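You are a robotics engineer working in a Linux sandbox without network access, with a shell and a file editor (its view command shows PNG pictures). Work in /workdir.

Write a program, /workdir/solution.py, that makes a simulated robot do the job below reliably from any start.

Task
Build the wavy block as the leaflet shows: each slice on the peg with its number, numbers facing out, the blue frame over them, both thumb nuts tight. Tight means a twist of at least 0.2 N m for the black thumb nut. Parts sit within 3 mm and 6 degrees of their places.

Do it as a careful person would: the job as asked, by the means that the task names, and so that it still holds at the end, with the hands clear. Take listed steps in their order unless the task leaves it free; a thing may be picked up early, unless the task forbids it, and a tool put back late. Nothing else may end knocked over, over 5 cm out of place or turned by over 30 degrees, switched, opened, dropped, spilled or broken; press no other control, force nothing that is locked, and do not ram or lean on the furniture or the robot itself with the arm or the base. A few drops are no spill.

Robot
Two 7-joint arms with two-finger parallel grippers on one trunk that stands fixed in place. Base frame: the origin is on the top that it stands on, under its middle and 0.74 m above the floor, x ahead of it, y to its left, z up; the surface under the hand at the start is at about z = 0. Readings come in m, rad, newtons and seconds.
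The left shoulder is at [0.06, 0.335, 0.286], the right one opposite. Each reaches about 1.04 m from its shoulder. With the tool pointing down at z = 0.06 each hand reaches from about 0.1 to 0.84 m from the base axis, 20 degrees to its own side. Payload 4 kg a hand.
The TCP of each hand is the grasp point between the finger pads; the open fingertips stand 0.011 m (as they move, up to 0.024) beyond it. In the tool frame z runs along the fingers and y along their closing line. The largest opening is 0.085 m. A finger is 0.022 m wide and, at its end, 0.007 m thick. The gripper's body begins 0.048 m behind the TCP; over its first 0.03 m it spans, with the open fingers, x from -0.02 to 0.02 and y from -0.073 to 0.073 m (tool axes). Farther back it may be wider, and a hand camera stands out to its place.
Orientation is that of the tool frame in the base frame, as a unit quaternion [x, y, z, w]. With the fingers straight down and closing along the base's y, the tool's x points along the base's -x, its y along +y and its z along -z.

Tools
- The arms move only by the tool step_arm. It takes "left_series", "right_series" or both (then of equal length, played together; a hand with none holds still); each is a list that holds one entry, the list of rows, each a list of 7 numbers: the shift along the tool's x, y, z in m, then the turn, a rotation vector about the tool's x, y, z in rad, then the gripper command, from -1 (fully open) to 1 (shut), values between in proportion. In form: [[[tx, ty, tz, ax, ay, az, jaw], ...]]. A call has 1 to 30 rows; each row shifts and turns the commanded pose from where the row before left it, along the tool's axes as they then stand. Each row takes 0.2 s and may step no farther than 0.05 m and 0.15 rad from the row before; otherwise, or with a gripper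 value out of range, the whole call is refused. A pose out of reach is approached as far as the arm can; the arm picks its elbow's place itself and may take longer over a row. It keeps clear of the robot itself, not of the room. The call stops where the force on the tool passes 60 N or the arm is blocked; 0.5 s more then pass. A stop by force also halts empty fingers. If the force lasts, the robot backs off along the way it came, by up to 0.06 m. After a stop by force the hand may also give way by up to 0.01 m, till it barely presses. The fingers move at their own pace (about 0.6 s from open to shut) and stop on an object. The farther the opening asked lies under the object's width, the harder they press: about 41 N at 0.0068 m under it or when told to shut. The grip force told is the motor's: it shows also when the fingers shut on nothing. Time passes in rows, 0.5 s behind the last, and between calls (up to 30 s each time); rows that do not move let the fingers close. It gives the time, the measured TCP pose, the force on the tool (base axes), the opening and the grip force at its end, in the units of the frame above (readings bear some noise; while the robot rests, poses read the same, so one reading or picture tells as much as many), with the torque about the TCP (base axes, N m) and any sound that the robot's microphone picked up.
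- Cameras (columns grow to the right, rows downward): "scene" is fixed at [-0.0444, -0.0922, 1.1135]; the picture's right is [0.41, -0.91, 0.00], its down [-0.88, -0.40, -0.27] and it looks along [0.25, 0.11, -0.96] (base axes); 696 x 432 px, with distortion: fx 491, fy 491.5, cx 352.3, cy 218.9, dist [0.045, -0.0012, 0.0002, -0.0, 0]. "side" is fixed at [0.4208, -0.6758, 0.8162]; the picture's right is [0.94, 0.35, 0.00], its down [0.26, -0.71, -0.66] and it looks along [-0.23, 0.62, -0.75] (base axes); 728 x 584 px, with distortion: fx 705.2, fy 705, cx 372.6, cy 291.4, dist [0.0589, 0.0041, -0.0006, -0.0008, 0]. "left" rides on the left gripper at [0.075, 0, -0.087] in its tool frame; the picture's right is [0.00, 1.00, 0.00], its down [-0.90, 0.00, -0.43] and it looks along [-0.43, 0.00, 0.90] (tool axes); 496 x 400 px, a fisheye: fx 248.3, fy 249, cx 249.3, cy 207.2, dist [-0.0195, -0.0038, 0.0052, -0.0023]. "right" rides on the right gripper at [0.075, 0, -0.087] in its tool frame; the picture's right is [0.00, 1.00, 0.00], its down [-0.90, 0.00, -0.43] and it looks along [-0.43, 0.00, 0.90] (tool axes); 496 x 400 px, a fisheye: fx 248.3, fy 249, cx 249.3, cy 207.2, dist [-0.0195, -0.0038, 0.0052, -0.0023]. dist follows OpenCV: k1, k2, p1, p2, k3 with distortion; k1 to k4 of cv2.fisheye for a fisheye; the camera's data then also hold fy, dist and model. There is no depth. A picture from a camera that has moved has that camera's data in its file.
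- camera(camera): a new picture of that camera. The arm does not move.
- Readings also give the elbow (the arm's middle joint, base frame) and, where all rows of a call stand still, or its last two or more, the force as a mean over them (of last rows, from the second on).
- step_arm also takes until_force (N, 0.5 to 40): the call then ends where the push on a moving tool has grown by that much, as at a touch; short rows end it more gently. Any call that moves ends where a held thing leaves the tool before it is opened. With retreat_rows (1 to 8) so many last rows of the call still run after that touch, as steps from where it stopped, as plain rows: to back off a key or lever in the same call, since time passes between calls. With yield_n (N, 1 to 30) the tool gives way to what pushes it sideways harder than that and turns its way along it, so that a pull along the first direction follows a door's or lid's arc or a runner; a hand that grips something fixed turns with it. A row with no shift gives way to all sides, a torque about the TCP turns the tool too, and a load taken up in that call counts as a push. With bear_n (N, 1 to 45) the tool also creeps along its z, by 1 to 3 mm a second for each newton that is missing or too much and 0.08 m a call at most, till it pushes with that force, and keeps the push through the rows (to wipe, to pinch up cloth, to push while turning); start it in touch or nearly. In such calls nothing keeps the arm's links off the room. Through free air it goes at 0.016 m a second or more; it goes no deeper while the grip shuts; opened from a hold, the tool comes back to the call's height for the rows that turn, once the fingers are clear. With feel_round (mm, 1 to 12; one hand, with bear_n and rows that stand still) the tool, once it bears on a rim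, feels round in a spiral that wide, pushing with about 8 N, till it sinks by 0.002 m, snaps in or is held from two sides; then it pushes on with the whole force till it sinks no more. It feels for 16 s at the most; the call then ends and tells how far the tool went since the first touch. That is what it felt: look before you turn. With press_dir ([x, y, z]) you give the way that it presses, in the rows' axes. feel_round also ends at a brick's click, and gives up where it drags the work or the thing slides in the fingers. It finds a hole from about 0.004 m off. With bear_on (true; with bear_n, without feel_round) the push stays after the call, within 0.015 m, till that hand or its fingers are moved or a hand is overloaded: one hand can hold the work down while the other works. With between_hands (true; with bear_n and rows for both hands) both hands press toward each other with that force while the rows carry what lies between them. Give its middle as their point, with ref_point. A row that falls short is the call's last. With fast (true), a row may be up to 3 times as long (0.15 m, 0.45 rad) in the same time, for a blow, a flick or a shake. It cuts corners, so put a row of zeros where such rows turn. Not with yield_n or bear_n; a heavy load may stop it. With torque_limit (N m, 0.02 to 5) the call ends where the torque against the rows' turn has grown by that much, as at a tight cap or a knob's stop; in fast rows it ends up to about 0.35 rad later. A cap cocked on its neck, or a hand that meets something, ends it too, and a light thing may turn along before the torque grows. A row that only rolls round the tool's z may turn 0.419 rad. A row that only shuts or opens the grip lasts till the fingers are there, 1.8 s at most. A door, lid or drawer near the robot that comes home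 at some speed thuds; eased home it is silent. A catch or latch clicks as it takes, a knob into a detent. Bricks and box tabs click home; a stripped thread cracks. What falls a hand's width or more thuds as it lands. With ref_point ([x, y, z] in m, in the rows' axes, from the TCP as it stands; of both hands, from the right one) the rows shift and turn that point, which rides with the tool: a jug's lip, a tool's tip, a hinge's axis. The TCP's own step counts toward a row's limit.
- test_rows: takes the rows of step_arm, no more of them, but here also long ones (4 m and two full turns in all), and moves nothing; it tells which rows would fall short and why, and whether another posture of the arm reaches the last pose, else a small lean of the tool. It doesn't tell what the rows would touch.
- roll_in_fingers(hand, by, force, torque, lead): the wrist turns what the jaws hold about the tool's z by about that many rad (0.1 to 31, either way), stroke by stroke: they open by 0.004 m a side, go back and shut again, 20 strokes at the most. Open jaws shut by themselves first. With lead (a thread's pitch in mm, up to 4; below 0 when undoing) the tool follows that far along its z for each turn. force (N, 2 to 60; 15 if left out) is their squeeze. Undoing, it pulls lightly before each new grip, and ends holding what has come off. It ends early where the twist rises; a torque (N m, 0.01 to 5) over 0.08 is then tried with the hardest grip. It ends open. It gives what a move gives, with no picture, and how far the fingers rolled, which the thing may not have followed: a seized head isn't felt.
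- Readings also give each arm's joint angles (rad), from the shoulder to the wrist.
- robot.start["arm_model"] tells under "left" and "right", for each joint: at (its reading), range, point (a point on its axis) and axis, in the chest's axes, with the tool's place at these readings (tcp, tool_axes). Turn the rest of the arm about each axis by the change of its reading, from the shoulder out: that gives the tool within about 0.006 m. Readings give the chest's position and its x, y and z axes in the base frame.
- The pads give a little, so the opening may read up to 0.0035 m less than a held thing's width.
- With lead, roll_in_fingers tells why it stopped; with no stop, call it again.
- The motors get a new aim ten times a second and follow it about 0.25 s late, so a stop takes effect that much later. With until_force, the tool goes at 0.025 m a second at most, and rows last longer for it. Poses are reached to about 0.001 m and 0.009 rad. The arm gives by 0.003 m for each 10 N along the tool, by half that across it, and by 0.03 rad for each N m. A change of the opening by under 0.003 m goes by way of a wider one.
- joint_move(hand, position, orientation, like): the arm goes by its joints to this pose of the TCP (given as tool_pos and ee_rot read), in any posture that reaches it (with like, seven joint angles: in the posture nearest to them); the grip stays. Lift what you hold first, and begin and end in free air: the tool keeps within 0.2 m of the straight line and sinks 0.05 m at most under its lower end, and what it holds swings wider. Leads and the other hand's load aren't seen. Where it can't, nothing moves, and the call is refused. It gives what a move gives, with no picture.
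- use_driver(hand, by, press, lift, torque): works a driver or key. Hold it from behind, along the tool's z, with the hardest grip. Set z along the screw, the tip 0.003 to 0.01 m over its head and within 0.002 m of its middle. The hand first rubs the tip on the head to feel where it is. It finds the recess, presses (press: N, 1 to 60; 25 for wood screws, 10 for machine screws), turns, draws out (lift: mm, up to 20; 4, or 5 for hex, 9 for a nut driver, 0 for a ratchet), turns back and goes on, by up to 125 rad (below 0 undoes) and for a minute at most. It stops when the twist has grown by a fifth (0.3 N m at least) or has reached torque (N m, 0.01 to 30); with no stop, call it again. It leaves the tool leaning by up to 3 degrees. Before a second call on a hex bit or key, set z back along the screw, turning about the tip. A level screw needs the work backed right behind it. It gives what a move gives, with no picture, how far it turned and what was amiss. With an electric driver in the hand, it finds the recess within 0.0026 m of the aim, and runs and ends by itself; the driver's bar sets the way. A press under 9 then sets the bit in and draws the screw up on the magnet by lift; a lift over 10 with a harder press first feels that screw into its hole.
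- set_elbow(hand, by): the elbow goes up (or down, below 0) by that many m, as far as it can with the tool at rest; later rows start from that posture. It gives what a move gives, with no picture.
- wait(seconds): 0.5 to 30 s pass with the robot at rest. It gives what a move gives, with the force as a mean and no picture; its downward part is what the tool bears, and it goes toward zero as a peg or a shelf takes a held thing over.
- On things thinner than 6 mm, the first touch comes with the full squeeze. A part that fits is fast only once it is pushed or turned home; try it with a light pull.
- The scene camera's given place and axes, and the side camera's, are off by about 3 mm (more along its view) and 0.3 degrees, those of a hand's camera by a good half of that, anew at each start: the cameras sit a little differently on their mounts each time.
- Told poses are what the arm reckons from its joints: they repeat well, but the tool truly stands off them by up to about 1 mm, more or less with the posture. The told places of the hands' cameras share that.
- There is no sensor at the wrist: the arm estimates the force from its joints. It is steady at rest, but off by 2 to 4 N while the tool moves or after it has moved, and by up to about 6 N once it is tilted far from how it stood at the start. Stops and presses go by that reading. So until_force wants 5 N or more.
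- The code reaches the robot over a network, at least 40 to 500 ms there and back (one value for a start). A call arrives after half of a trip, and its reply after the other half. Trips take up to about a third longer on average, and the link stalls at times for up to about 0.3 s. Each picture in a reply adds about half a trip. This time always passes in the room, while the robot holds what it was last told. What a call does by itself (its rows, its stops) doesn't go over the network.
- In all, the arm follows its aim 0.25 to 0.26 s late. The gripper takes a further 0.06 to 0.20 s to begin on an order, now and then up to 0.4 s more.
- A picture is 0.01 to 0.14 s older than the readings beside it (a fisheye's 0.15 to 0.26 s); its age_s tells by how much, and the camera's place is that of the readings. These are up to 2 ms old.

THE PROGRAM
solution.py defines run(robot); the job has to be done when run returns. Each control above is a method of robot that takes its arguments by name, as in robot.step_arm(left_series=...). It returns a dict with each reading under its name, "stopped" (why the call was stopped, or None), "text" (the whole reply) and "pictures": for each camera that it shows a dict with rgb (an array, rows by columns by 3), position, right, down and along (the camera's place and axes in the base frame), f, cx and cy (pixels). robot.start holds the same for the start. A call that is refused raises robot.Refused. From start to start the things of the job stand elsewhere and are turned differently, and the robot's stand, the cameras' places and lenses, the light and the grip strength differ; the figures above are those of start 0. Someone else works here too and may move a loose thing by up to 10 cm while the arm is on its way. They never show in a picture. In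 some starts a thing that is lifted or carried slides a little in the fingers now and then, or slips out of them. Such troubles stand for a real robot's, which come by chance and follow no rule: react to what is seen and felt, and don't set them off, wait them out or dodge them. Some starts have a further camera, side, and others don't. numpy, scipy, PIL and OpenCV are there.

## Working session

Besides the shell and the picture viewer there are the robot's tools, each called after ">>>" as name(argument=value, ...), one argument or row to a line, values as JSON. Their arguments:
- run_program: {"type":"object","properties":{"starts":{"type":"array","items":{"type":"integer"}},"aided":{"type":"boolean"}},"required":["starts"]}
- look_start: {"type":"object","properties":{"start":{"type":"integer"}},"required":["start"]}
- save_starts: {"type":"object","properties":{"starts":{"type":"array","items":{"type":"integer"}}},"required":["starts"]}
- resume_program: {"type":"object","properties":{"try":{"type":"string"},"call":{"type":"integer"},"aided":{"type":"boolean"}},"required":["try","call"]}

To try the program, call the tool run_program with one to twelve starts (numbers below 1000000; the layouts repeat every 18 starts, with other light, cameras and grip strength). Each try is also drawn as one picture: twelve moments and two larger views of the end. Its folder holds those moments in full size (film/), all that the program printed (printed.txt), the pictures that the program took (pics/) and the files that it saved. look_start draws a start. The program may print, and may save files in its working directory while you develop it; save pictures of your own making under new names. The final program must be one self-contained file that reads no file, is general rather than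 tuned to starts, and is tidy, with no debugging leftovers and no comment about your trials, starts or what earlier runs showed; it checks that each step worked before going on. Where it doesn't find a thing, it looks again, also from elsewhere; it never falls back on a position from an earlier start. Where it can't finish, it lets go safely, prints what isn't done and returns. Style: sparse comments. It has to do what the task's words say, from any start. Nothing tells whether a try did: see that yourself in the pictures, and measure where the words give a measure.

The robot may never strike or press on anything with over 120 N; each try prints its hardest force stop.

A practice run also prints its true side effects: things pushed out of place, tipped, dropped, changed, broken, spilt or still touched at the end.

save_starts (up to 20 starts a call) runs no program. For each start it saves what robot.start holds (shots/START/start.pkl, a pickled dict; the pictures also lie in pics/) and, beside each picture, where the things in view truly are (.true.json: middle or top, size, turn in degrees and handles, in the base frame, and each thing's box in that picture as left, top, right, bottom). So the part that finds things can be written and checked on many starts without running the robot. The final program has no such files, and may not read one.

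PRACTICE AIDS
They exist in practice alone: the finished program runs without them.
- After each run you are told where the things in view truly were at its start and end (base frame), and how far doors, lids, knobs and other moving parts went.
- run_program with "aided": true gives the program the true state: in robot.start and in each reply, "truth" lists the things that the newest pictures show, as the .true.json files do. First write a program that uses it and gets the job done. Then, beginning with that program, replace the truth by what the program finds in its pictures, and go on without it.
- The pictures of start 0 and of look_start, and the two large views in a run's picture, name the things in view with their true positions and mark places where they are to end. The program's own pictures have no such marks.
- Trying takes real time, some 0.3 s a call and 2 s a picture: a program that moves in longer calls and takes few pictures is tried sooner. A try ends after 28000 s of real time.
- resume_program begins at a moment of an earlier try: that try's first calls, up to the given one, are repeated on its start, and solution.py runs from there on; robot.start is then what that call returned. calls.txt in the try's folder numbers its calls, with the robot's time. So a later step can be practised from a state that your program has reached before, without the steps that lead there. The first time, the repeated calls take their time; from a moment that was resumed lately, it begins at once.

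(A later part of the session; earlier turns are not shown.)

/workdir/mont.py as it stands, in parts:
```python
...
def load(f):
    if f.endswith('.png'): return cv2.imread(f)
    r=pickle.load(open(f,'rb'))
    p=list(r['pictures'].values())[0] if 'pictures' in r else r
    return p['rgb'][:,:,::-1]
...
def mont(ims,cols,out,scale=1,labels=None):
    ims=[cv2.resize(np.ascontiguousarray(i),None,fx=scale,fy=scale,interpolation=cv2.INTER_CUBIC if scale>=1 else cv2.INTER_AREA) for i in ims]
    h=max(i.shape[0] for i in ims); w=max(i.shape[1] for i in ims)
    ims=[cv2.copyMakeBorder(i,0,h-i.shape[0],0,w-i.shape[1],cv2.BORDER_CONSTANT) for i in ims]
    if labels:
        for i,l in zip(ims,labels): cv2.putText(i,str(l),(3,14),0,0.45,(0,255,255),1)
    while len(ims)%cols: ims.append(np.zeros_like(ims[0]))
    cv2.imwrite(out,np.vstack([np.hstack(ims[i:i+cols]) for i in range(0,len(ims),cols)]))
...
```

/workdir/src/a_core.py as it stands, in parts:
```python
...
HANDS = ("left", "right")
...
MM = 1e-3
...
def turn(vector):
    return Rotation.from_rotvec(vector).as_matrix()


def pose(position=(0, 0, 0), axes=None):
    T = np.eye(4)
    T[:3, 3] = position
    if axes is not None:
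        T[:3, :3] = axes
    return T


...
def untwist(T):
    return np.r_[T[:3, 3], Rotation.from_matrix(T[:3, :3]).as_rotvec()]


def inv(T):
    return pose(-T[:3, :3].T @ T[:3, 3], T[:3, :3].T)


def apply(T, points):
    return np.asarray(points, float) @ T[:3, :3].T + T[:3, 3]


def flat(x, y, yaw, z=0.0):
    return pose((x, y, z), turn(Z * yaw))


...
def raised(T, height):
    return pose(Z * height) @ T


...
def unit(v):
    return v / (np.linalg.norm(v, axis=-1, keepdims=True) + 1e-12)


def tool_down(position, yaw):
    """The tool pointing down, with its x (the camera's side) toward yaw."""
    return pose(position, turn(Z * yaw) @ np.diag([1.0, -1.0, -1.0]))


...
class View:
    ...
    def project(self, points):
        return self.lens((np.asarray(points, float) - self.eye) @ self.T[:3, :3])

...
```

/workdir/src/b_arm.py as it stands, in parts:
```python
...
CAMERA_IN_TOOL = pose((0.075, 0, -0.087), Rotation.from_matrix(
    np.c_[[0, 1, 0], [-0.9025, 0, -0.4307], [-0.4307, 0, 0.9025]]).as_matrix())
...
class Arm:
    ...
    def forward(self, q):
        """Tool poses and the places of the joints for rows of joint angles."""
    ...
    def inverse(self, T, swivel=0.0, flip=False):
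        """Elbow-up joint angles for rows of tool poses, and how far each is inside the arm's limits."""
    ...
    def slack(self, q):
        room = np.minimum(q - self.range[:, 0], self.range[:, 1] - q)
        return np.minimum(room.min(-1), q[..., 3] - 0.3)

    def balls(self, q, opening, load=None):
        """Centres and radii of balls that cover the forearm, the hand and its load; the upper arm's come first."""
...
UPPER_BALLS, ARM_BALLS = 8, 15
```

View /workdir/v/a.png

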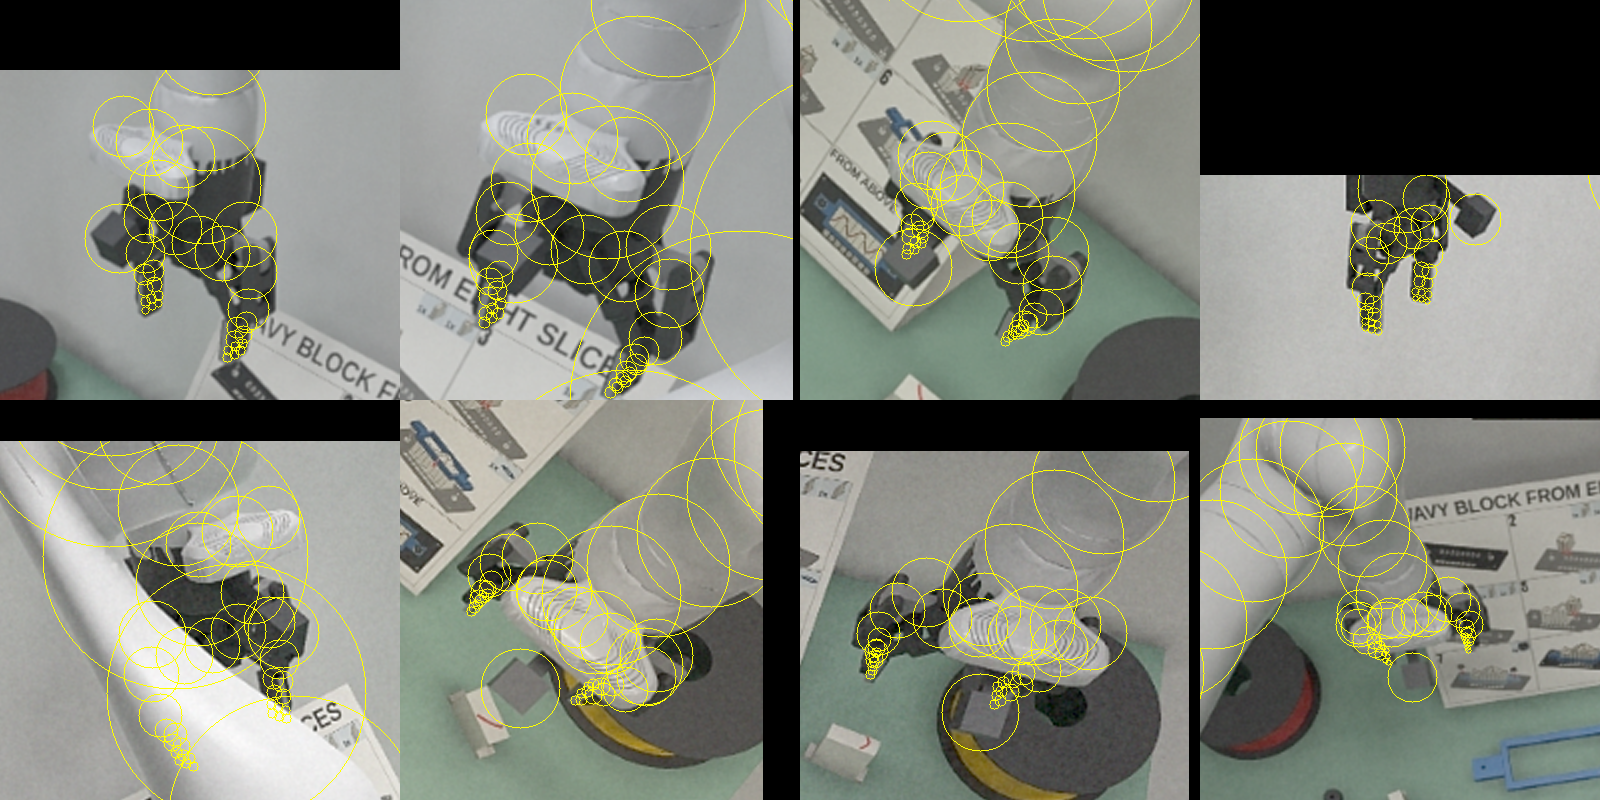

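```bash
cd /workdir; cat > exp_lib.py <<'EOF'
import pickle
np.set_printoptions(precision=4,suppress=True,linewidth=170)
def box_dist(T,half,P):
    d=np.abs((P-T[:3,3])@T[:3,:3])-half
    return np.linalg.norm(np.maximum(d,0),axis=-1)+np.minimum(d.max(-1),0)
def rod_dist(a,b,r,P):
    a,b=np.array(a),np.array(b); t=np.clip((P-a)@(b-a)/((b-a)@(b-a)),0,1)
    return np.linalg.norm(P-a-t[...,None]*(b-a),axis=-1)-r
class Exp:
    def __init__(s,robot):
        s.r=robot; s.last=robot.start
        s.arms={h:Arm(robot.start['arm_model'][h],np.array(robot.start['chest position'])) for h in HANDS}
        s.jaw={h:-1. for h in HANDS}; s.boxes=[]; s.rng=np.random.default_rng(0)
        T=robot.start['truth']; s.truth=T['things'] if isinstance(T,dict) else T
        for t in s.truth:
            B=flat(*t['centre'][:2],np.radians(t['yaw']),t['centre'][2])
            s.boxes.append((B,np.array(t['size'])/2))
        s.boxes.append((pose((-0.02,0,0.05)),np.array([0.097,0.03,0.056])))
    def q(s,h): return np.array(s.last[h+'_joint angles'])
    def T(s,h): return pose(s.last[h+'_tool_pos'],Rotation.from_quat(s.last[h+'_ee_rot']).as_matrix())
    def clear(s,h,q,opening=0.085):
        C,r=s.arms[h].balls(q,opening); P=C[:,UPPER_BALLS:]; rr=r[UPPER_BALLS:]
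        d=P[...,2].copy()
        for B,half in s.boxes: d=np.minimum(d,box_dist(B,half,P))
        d=np.minimum(d,rod_dist((0,0,0.1),(-0.15,0,1),0.03,P))
        for y in (-0.33,0.33): d=np.minimum(d,rod_dist((0.06,y,0),(0.06,y,0.29),0.06,P))
        o=HANDS[h=='left']; Co,ro=s.arms[o].balls(s.q(o),0.085)
        d=np.minimum(d,(np.linalg.norm(P[:,:,None]-Co[0],axis=-1)-ro).min(-1)-0.02)
        return (d-rr).min(1)
    def free(s,h,a,b,m=0.012):
        n=int(np.abs(a-b).max()/0.04)+2
        return s.clear(h,np.linspace(a,b,n)).min()>m
    def solve(s,h,T):
        q,sl=s.arms[h].inverse(np.tile(T,(6,1,1)),np.array([0,0.4,-0.4]*2),np.array([0,0,0,1,1,1],bool))
        ok=(sl>0.05)&(s.clear(h,q)>0.015)
        if not ok.any(): return None
        cost=np.abs(q-s.q(h)).sum(1)*0.2+np.abs(q[:,2])+np.where(ok,0,99)
        return q[np.argmin(cost)]
    def jm(s,h,q):
        T=s.arms[h].forward(q)[0][0]; t0=s.last['time_s']; q0=s.q(h)
        try:
            s.last=s.r.joint_move(hand=h,position=T[:3,3].tolist(),orientation=Rotation.from_matrix(T[:3,:3]).as_quat().tolist(),like=q.tolist())
        except s.r.Refused as e:
            print('REFUSED',h,q0,q,e); return False
        print('jm',h,'dq',np.abs(q-q0).max().round(2),'dt',round(s.last['time_s']-t0,1),'qerr',s.q(h)-q,'err',untwist(inv(T)@s.T(h))*1000,s.last['stopped'])
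        return True
    def travel(s,h,q):
        q0=s.q(h); A=s.arms[h]
        if s.free(h,q0,q): path=[q]
        else:
            path=None
            for k in range(200):
                T0,T1=A.forward([q0,q])[0]
                v=(q0+q)/2+s.rng.normal(0,0.3,7)
                if A.slack(v)>0.05 and s.free(h,q0,v) and s.free(h,v,q): path=[v,q]; break
            if path is None: print('no path'); return False
        for w in path:
            a=s.q(h); n=int(np.abs(w-a).max()/1.6)+1
            for k in range(n):
                if not s.jm(h,a+(w-a)*(k+1)/n): return False
        return True
    def snap(s,h,name):
        r=s.r.camera(camera=h); r=dict(r)
        for k in s.last:
            if k not in r: r[k]=s.last[k]
        pickle.dump(r,open(name+'.pkl','wb')); return r
    def line(s,h,T,jaw=None,step=0.04,**kw):
        if jaw is not None: s.jaw[h]=jaw
        T0=s.T(h); d=T[:3,3]-T0[:3,3]; w=Rotation.from_matrix(T0[:3,:3].T@T[:3,:3]).as_rotvec()
        n=int(max(np.linalg.norm(d)/step,np.linalg.norm(w)/0.14))+1
        rows=[[*map(float,(T0[:3,:3]@turn(w*i/n)).T@d/n),*map(float,w/n),s.jaw[h]] for i in range(n)]
        s.last=s.r.step_arm(**{h+'_series':[rows]},**kw)
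        print('line',h,'t',s.last['time_s'],'err',(s.T(h)[:3,3]-T[:3,3])*1000,untwist(inv(T)@s.T(h))[3:]*1000,'F',s.last[h+'_ft_force'],'w',s.last[h+'_gripper_width'],s.last[h+'_grasp_force'],s.last['stopped'])
        return s.last
def look_pose(target,az,el,dist,roll=0,pitch=0.15):
    a=-np.array([np.cos(el)*np.cos(az),np.cos(el)*np.sin(az),np.sin(el)])
    right=np.array([np.sin(az),-np.cos(az),0.])
    C=pose(np.array(target)-a*dist,np.c_[right,np.cross(a,right),a]@turn(Z*roll)@turn(-X*pitch))
    return C@inv(CAMERA_IN_TOOL)
EOF
cat src/a_core.py src/b_arm.py exp_lib.py > solution.py; cat >> solution.py <<'EOF'

def run(robot):
    e=Exp(robot)
    for h,sg in (('left',1),('right',-1)):
        e.line(h,tool_down((0.36,sg*0.3,0.3),np.pi))
    h='left'
    T=e.T(h)
    for d in [X*0.3,X*0.3,X*0.3,X*0.3,-X*0.3,-X*0.3,-X*0.6,Y*0.5,Y*0.5,-Y*0.5,-Y*0.5,Z*0.5,Z*0.5,-Z*0.5,-Z*0.5,0*Z]:
        p=e.T(h)[:3,3]
        e.last=robot.step_arm(left_series=[[[*map(float,T[:3,:3].T@d*MM),0,0,0,-1]]])
        print(d,(e.T(h)[:3,3]-p)*1000,(e.T(h)[:3,3]-T[:3,3])*1000,e.last['left_ee_rot'])
    print(robot.test_rows(left_series=[[[0,0,0.2,0,0,0,-1],[0.3,0,0,0,0,0,-1]]]))
    S=[t for t in e.truth if t['name']=='block slice']
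    for i,t in enumerate(S):
        h='left' if t['centre'][1]>0 else 'right'
        o=HANDS[h=='left']
        e.travel(o,e.solve(o,tool_down((0.3,0.5 if o=='left' else -0.5,0.35),np.pi)))
        k=0
        for az,els in [(0,(0.6,0.8,1.0)),(0.9,(0.7,0.9,1.1)),(1.57,(0.65,0.85,1.05)),(2.3,(0.7,0.9,1.1)),(3.14,(0.6,0.8,1.0)),(4.0,(0.7,0.9,1.1)),(4.71,(0.65,0.85,1.05)),(5.4,(0.9,1.1,1.3)),(0.5,(1.5,)),(3.6,(1.5,))]:
            done=False
            for el,dist in itertools.product(els,(0.14,0.17)):
                T=look_pose(t['centre'],az+np.radians(t['yaw']),el,dist)
                q=e.solve(h,T); qa=e.solve(h,raised(T,0.07))
                if q is None or qa is None or not e.free(h,q,qa): continue
                if not e.travel(h,qa): continue
                if e.travel(h,q):
                    e.snap(h,f's{i}_{k}'); k+=1
                e.travel(h,qa)
                break
EOF
```

```text
(no output)
```

>>> run_program(
  starts=[0],
  aided=true,
)

```text
start 0: the program ran to its end; ended at 522 s after 266 calls; force stops 0; side effects: none; picture: runs/004_start0/film.png
truly, at the start (base frame, m): block slice middle [0.488, -0.202, 0.026], turned 75.0 degrees; block slice middle [0.113, 0.08, 0.022], turned -122.0 degrees; block slice middle [0.194, -0.174, 0.029], turned 64.0 degrees; block slice middle [0.347, 0.303, 0.034], turned -67.0 degrees; block slice middle [0.435, -0.287, 0.035], turned 168.0 degrees; block slice middle [0.281, -0.225, 0.034], turned -123.0 degrees; block slice middle [0.334, 0.42, 0.029], turned -28.0 degrees; block slice middle [0.202, 0.449, 0.027], turned 51.0 degrees; blue clamp frame middle [0.423, 0.06, 0.007], turned -88.0 degrees; black thumb nut middle [0.199, 0.213, 0.008], turned -46.0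 degrees; black thumb nut middle [0.176, -0.241, 0.008], turned -80.0 degrees; leaflet middle [0.583, 0.048, 0.133], turned -90.0 degrees; filament spool middle [0.605, -0.41, 0.033], turned 90.0 degrees
truly, at the end (base frame, m): block slice middle [0.488, -0.202, 0.026], turned 75.0 degrees; block slice middle [0.113, 0.08, 0.022], turned -122.0 degrees; block slice middle [0.194, -0.174, 0.029], turned 64.0 degrees; block slice middle [0.347, 0.303, 0.034], turned -67.0 degrees; block slice middle [0.435, -0.287, 0.035], turned 168.0 degrees; block slice middle [0.281, -0.225, 0.034], turned -123.0 degrees; block slice middle [0.334, 0.42, 0.029], turned -28.0 degrees; block slice middle [0.202, 0.449, 0.027], turned 51.0 degrees; blue clamp frame middle [0.423, 0.06, 0.007], turned -88.0 degrees; black thumb nut middle [0.199, 0.213, 0.008], turned -46.0 degrees; black thumb nut middle [0.176, -0.241, 0.008], turned -80.0 degrees; filament spool middle [0.605, 0.53, 0.033], turned 90.0 degrees; filament spool middle [0.605, -0.41, 0.033], turned 90.0 degrees
5 -0.6465  0.6307  1.2067 -1.118  -2.5166] None
jm left dq 0.21 dt 1.7 qerr [ 0.0143 -0.0061  0.016   0.0026 -0.0037 -0.002   0.0048] err [-0.412   0.3058 -0.3875  3.2737  4.5114 -2.33  ] None
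jm left dq 0.43 dt 1.9 qerr [ 0.0226 -0.0031  0.03    0.0028 -0.0071  0.0037  0.0094] err [ 0.0155 -0.2098 -0.1892 -0.8727  1.3812 -2.0607] None
jm left dq 0.26 dt 1.6 qerr [ 0.0096  0.0019  0.014   0.0011 -0.0078  0.001   0.0112] err [ 0.1558 -0.0772  0.5281 -0.5756 -1.3142 -2.1477] None
jm left dq 0.25 dt 1.8 qerr [ 0.0396 -0.0031  0.051   0.0028 -0.0101  0.0047  0.0194] err [ 0.3966  0.1265  0.1595 -0.4295  1.7351 -0.564 ] None
jm left dq 0.47 dt 1.8 qerr [ 0.0349 -0.0027  0.037   0.0005 -0.0023  0.0017  0.0055] err [0.3126 0.2383 0.0459 2.1401 3.814  1.1973] None
jm left dq 0.44 dt 2.0 qerr [ 0.034  -0.0086  0.047   0.0033 -0.0263  0.0105  0.0391] err [-0.0141 -0.2985  0.1067  0.4379 -2.147   2.4503] None
jm left dq 0.37 dt 2.1 qerr [ 0.0379 -0.0027  0.038   0.0005 -0.0043  0.0017  0.0085] err [0.28   0.6456 0.3162 0.2904 2.8606 3.7747] None
jm left dq 1.59 dt 5.0 qerr [-0.0092 -0.0022 -0.01   -0.0006  0.0013  0.0006 -0.0026] err [ 0.2254  0.0537 -0.4014  0.5725  2.0195  0.1105] None
jm left dq 0.25 dt 1.5 qerr [ 0.0188  0.002   0.024   0.0013 -0.008  -0.0064  0.0133] err [-0.1382 -0.3204  0.4003  0.2901 -2.5213  3.5929] None
jm left dq 0.26 dt 1.8 qerr [-0.0142 -0.0022 -0.012   0.0004  0.0033 -0.0024 -0.0046] err [-0.1618 -0.0961  0.3717  0.4238  4.1845 -2.5246] None
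jm left dq 0.43 dt 1.9 qerr [ 0.0251 -0.0019  0.024   0.0021 -0.0033 -0.002   0.0025] err [ 0.2599 -0.0562 -0.0627  3.3842  1.1562  0.1797] None
jm left dq 0.29 dt 1.7 qerr [ 0.0091 -0.0003  0.009   0.0025  0.0006 -0.0026 -0.0002] err [-0.1546  0.3378 -0.101   3.7639 -0.8109  2.1439] None
jm left dq 0.3 dt 1.9 qerr [-0.0079 -0.0019 -0.016   0.0021  0.0057  0.     -0.0075] err [-0.0388  0.3424 -0.2674  3.7639 -0.8109  2.1439] None
jm left dq 1.26 dt 4.5 qerr [ 0.0019 -0.0007  0.005  -0.0003  0.0017  0.0014 -0.0016] err [-0.3419  0.2068 -0.2164 -0.4218 -3.4261 -2.7829] None
jm left dq 1.26 dt 4.4 qerr [-0.0433 -0.0013 -0.051   0.0024  0.0164 -0.0052 -0.0162] err [ 0.0445  0.1321 -0.026   1.3084 -4.952   3.2791] None
jm left dq 0.28 dt 1.7 qerr [-0.0313  0.0049 -0.04   -0.0019  0.0332 -0.005  -0.0332] err [-0.4168 -0.1816  0.3767 -0.8624  0.9493  3.0334] None
jm left dq 0.29 dt 1.9 qerr [-0.0323  0.0007 -0.037  -0.0016  0.0114 -0.0002 -0.0112] err [-0.2997  0.5349 -0.4123 -0.9987 -1.9836  1.4447] None
```

```bash
cd /workdir; R=$(ls -d runs/* | tail -1); head -40 $R/printed.txt | cut -c1-900; grep -c jm $R/printed.txt; grep REFUSED $R/printed.txt | cut -c1-400 | head; ls $R/*.pkl | wc -l
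```

```text
line left t 1.8 err [ 0.2 -0.4 -0.1] [ 2. -4. -2.] F [0.9, -1.0, -0.1] w 0.0851 0.0 None
line right t 4.2 err [-0.1  0.5  0.6] [ 4. -2. -2.] F [1.1, -1.3, -1.2] w 0.0851 0.1 None
[0.3 0.  0. ] [0.  0.  0.1] [0.  0.  0.1] [-0.001, 1.0, 0.0, 0.001]
[0.3 0.  0. ] [0.8 0.3 0. ] [0.8 0.3 0.1] [-0.001, 1.0, 0.0, 0.001]
[0.3 0.  0. ] [-0.1  0.  -0.1] [0.7 0.3 0. ] [-0.001, 1.0, 0.0, 0.001]
[0.3 0.  0. ] [0.  0.  0.1] [0.7 0.3 0.1] [-0.001, 1.0, 0.0, 0.001]
[-0.3 -0.  -0. ] [ 0.   0.  -0.1] [0.7 0.3 0. ] [-0.001, 1.0, 0.0, 0.001]
[-0.3 -0.  -0. ] [0. 0. 0.] [0.7 0.3 0. ] [-0.001, 1.0, 0.0, 0.001]
[-0.6 -0.  -0. ] [-0.8 -0.3  0.1] [-0.1  0.   0.1] [-0.001, 1.0, 0.0, 0.001]
[0.  0.5 0. ] [0.1 0.1 0. ] [0.  0.1 0.1] [-0.001, 1.0, 0.0, 0.001]
[0.  0.5 0. ] [-0.7  0.7 -0.2] [-0.7  0.8 -0.1] [-0.001, 1.0, 0.0, 0.001]
[-0.  -0.5 -0. ] [0. 0. 0.] [-0.7  0.8 -0.1] [-0.001, 1.0, 0.0, 0.001]
[-0.  -0.5 -0. ] [ 0.8 -1.   0.2] [ 0.1 -0.2  0.1] [-0.001, 1.0, 0.0, 0.001]
[0.  0.  0.5] [-0.3  0.3  1. ] [-0.2  0.1  1.1] [-0.001, 1.0, 0.0, 0.001]
[0.  0.  0.5] [ 0.   0.  -0.1] [-0.2  0.1  1. ] [-0.001, 1.0, 0.0, 0.001]
[-0.  -0.  -0.5] [0. 0. 0.] [-0.2  0.1  1. ] [-0.001, 1.0, 0.0, 0.001]
[-0.  -0.  -0.5] [ 0.1 -0.2 -0.9] [-0.1 -0.1  0.1] [-0.001, 1.0, 0.0, 0.001]
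[0. 0. 0.] [0.1 0.  0.1] [ 0.  -0.1  0.2] [-0.001, 1.0, 0.0, 0.001]
{'stopped': None, 'text': 'left hand would fall short: row 2 (row 2: joint 4 at its end (1 is at the shoulder); short by 0.199 m and 0.0 rad; no clear posture reaches the last pose from here)', 'left hand would fall short': 'row 2 (row 2: joint 4 at its end (1 is at the shoulder); short by 0.199 m and 0.0 rad; no clear posture reaches the last pose from here)', 'truth': [{'name': 'block slice', 'centre': [0.488, -0.202, 0.026], 'size': [0.018, 0.068, 0.051], 'yaw': 75.0, 'tilt': 0, 'foot_top_z': [0.0, 0.051]}, {'name': 'block slice', 'centre': [0.113, 0.08, 0.022], 'size': [0.018, 0.068, 0.044], 'yaw': -122.0, 'tilt': 0, 'foot_top_z': [0.0, 0.045]}, {'name': 'block slice', 'centre': [0.194, -0.174, 0.029], 'size': [0.018, 0.068, 0.057], 'yaw': 64.0, 'tilt': 0, 'foot_top_z': [0.0, 0.057]}, {'name': 'block slice', 'centre': [0.347, 0.303, 0.034], 'size': [0.018, 0.068, 0.068], 'yaw': -67.0
jm left dq 1.39 dt 5.0 qerr [ 0.0225  0.0027  0.0205 -0.0017  0.0017  0.0033 -0.0013] err [ 0.388   0.1433  0.2753 -3.1034 -0.5754 -0.8002] None
jm left dq 1.39 dt 4.8 qerr [ 0.0249  0.0005  0.027   0.0006 -0.0015  0.0006  0.0064] err [-0.2753 -0.1689  0.0783 -1.1272 -1.6735  3.5061] None
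jm left dq 1.4 dt 4.9 qerr [ 0.0194 -0.0008  0.0165  0.0019  0.0013 -0.003  -0.0059] err [-0.5397  0.4202  0.4013  0.5535  1.9528 -1.9809] None
jm left dq 1.38 dt 4.8 qerr [-0.0052 -0.0021 -0.007   0.0012  0.003  -0.0027 -0.0002] err [-0.3383  0.2169 -0.1    -6.      0.      2.    ] None
jm right dq 0.93 dt 3.3 qerr [ 0.0046 -0.      0.006   0.0042 -0.0094 -0.0037  0.0064] err [ 0.4362  0.3481  0.2067  0.0551 -3.2056  2.2056] None
jm right dq 0.94 dt 3.2 qerr [ 0.0113 -0.0001  0.017   0.0034 -0.0388  0.0077  0.0389] err [ 0.0787 -0.1853 -0.2457 -0.3717 -4.2883  4.3745] None
jm right dq 1.41 dt 4.6 qerr [-0.0275  0.0096 -0.04    0.0015 -0.0853 -0.0109  0.0854] err [ 0.0143 -0.5255  0.0824  4.1183 -2.6929 -1.0113] None
jm right dq 1.29 dt 4.9 qerr [-0.0077 -0.0001 -0.017  -0.0046  0.0592 -0.0103 -0.0641] err [-0.0898  0.3061 -0.2556  3.0273  5.1879  1.8233] None
jm right dq 0.67 dt 2.7 qerr [-0.0102 -0.001  -0.017   0.0003  0.0093 -0.0123 -0.0109] err [ 0.0285  0.0133 -0.1403  1.3485  3.9614  0.4464] None
jm right dq 0.28 dt 1.7 qerr [ 0.0028 -0.0011  0.002  -0.0024  0.0058 -0.0008 -0.0036] err [ 0.4867  0.0036  0.0693 -2.2256  4.1897 -1.2697] None
jm right dq 0.26 dt 1.8 qerr [ 0.0028  0.002   0.003  -0.0027  0.0003  0.0057 -0.0029] err [ 0.0098 -0.3729  0.0029 -1.8747 -1.9074  1.9726] None
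jm right dq 0.59 dt 2.6 qerr [ 0.0299 -0.0033  0.0428  0.0022 -0.0117  0.0079  0.0084] err [ 0.1332 -0.1765  0.2005  0.4833  1.9821  5.4667] None
jm right dq 0.4 dt 1.8 qerr [ 0.0022  0.001   0.      0.0007 -0.0004 -0.0008 -0.0033] err [-0.338  -0.1712  0.5368  0.7836 -0.3454  2.305 ] None
jm right dq 0.14 dt 1.3 qerr [-0.0048  0.0008 -0.007   0.      0.0012 -0.0022 -0.0061] err [-0.2768 -0.1494  0.005   0.1519 -2.5426  3.4701] None
jm right dq 0.15 dt 1.5 qerr [ 0.0022 -0.002   0.002   0.0027 -0.0004 -0.0028 -0.0053] err [-0.8398 -0.6972 -0.4489  3.0799  3.3088  3.4682] None
jm right dq 0.89 dt 3.5 qerr [ 0.0082  0.0008  0.015   0.0003 -0.0055  0.0006  0.0131] err [ 0.5097 -0.0272  0.3096 -0.4533 -3.1634 -3.2449] None
jm right dq 0.9 dt 3.4 qerr [ 0.1074 -0.0054  0.106   0.0056  0.     -0.0028 -0.0008] err [ 0.0882  0.2741 -0.     -2.     -6.     -0.    ] None
jm left dq 1.5 dt 5.1 qerr [-0.0185 -0.0003 -0.0205  0.0007  0.0012  0.001  -0.0045] err [-0.4164 -0.1479 -0.1028 -1.978  -0.1918 -2.2776] None
jm left dq 1.51 dt 5.2 qerr [-0.033   0.0025 -0.044  -0.0016  0.0154  0.003  -0.0201] err [ 0.8749  0.0296 -0.1674  2.2372 -0.9867  2.4904] None
jm left dq 0.26 dt 1.5 qerr [-0.015   0.0046 -0.024  -0.0008  0.0198  0.0027 -0.0235] err [ 0.2671  0.0529  0.533   2.2372 -0.9867  2.4904] None
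jm left dq 0.26 dt 1.9 qerr [-0.057   0.0005 -0.073   0.0004  0.0244  0.001  -0.0301] err [-0.1417  0.0825  0.0161  3.598  -0.1334 -0.4429] None
195
52
```

```bash
cd /workdir; cat > dev.py <<'EOF'
import pickle,glob,json,sys,os,time
for f in sorted(glob.glob('/workdir/src/[a-y]_*.py')): exec(compile(open(f).read(),f,'exec'))
from mont import mont,nat
np.set_printoptions(precision=4,suppress=True,linewidth=170)
def loadv(f):
    r=pickle.load(open(f,'rb')); h,p=list(r['pictures'].items())[0]
    v=View(p,h); v.name=f.split('/')[-1][:-4]; v.reply=r
    return v
def virt(v,target,half,n=300,up=Z):
    a=unit(np.array(target)-v.eye); d=np.linalg.norm(np.array(target)-v.eye)
    r=unit(np.cross(a,up)); dn=np.cross(a,r); g=np.linspace(-half,half,n)
    P=np.array(target)+g[None,:,None]*r+g[:,None,None]*dn
    uv=v.project(P).astype(np.float32)
    im=cv2.remap(v.rgb,uv[...,0],uv[...,1],cv2.INTER_CUBIC)[:,:,::-1]
    def proj(Q):
        Q=np.asarray(Q,float)-v.eye; Q=Q*d/(Q@a)[...,None]
        return (np.stack([Q@r,Q@dn],-1)+half)/(2*half)*(n-1)
    return np.ascontiguousarray((255*(im/255.)**0.8).astype(np.uint8)),proj
def truth(st):
    T={}
    for p in glob.glob(f'/workdir/shots/{st}/pics/*.true.json'):
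        for t in json.load(open(p))['things']: T[(t['name'],tuple(t['centre']))]=t
    return list(T.values())
EOF
cat > t4.py <<'EOF'
exec(open('dev.py').read())
S=[t for t in json.load(open('shots/0/pics/000_scene.true.json'))['things'] if t['name']=='block slice']
ims=[];lab=[]
for i,t in enumerate(S):
    for f in sorted(glob.glob(f'runs/004_start0/s{i}_*.pkl'),key=nat):
        v=loadv(f); ims.append(virt(v,t['centre'],0.05,210)[0]); lab.append(v.name)
mont(ims,9,'v/a.png',1,lab)
EOF
python3 t4.py
```

```text
(no output)
```

View /workdir/v/a.png

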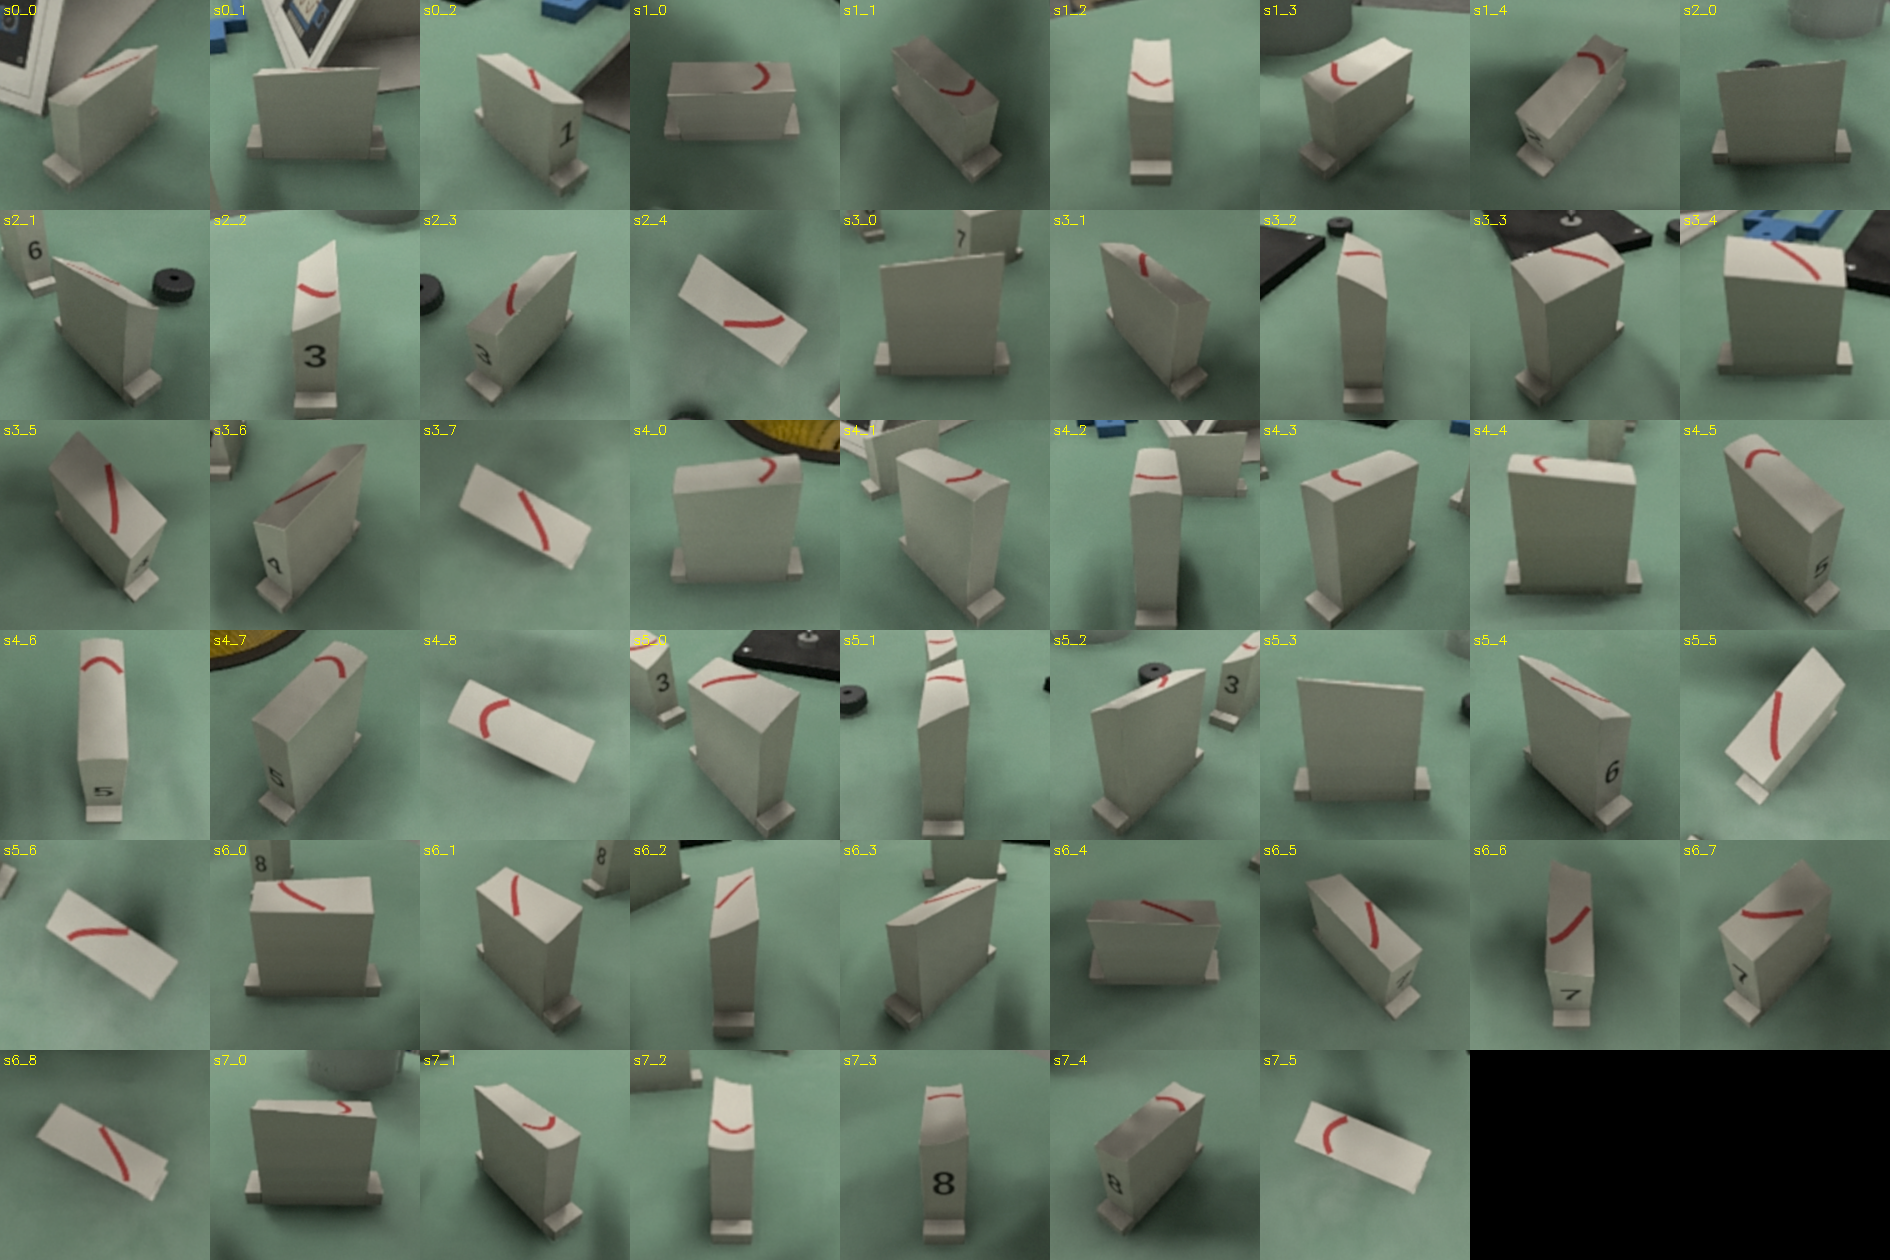

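```bash
cd /workdir; cat > t5.py <<'EOF'
exec(open('dev.py').read())
def ortho(v,T,z,hx,hy,res):
    gx=np.arange(-hx,hx,res); gy=np.arange(hy,-hy,-res)
    P=apply(T,np.stack(np.broadcast_arrays(gx[None],gy[:,None],z),-1))
    uv=v.project(P).astype(np.float32)
    im=cv2.remap(v.rgb,uv[...,0],uv[...,1],cv2.INTER_CUBIC)[:,:,::-1]
    im=np.ascontiguousarray((255*(im/255.)**0.6).astype(np.uint8))
    for x in np.arange(-round(hx,2),hx,0.01):
        for y in np.arange(-round(hy,2),hy,0.01):
            cv2.circle(im,(int(round((x+hx)/res)),int(round((hy-y)/res))),2 if abs(x)<1e-6 or abs(y)<1e-6 else 1,(0,255,255),-1)
    return im
if __name__=='__main__':
    T=flat(0.29,0.05,-np.pi/2)
    a=ortho(loadv('runs/002_start0/plate_0.pkl'),T,0.008,0.17,0.08,0.0004)
    b=ortho(loadv('runs/003_start0/plate_14.pkl'),T,0.008,0.17,0.08,0.0004)
    c=ortho(loadv('runs/003_start0/leaf_1_0.pkl'),flat(0.423,0.06,np.radians(-88)),0.014,0.17,0.06,0.0004)
    d=ortho(loadv('runs/003_start0/frame_22.pkl'),flat(0.423,0.06,np.radians(-88)),0.014,0.17,0.06,0.0004)
    mont([a,b,c,d],2,'v/a.png')
EOF
python3 t5.py
```

```text
(no output)
```

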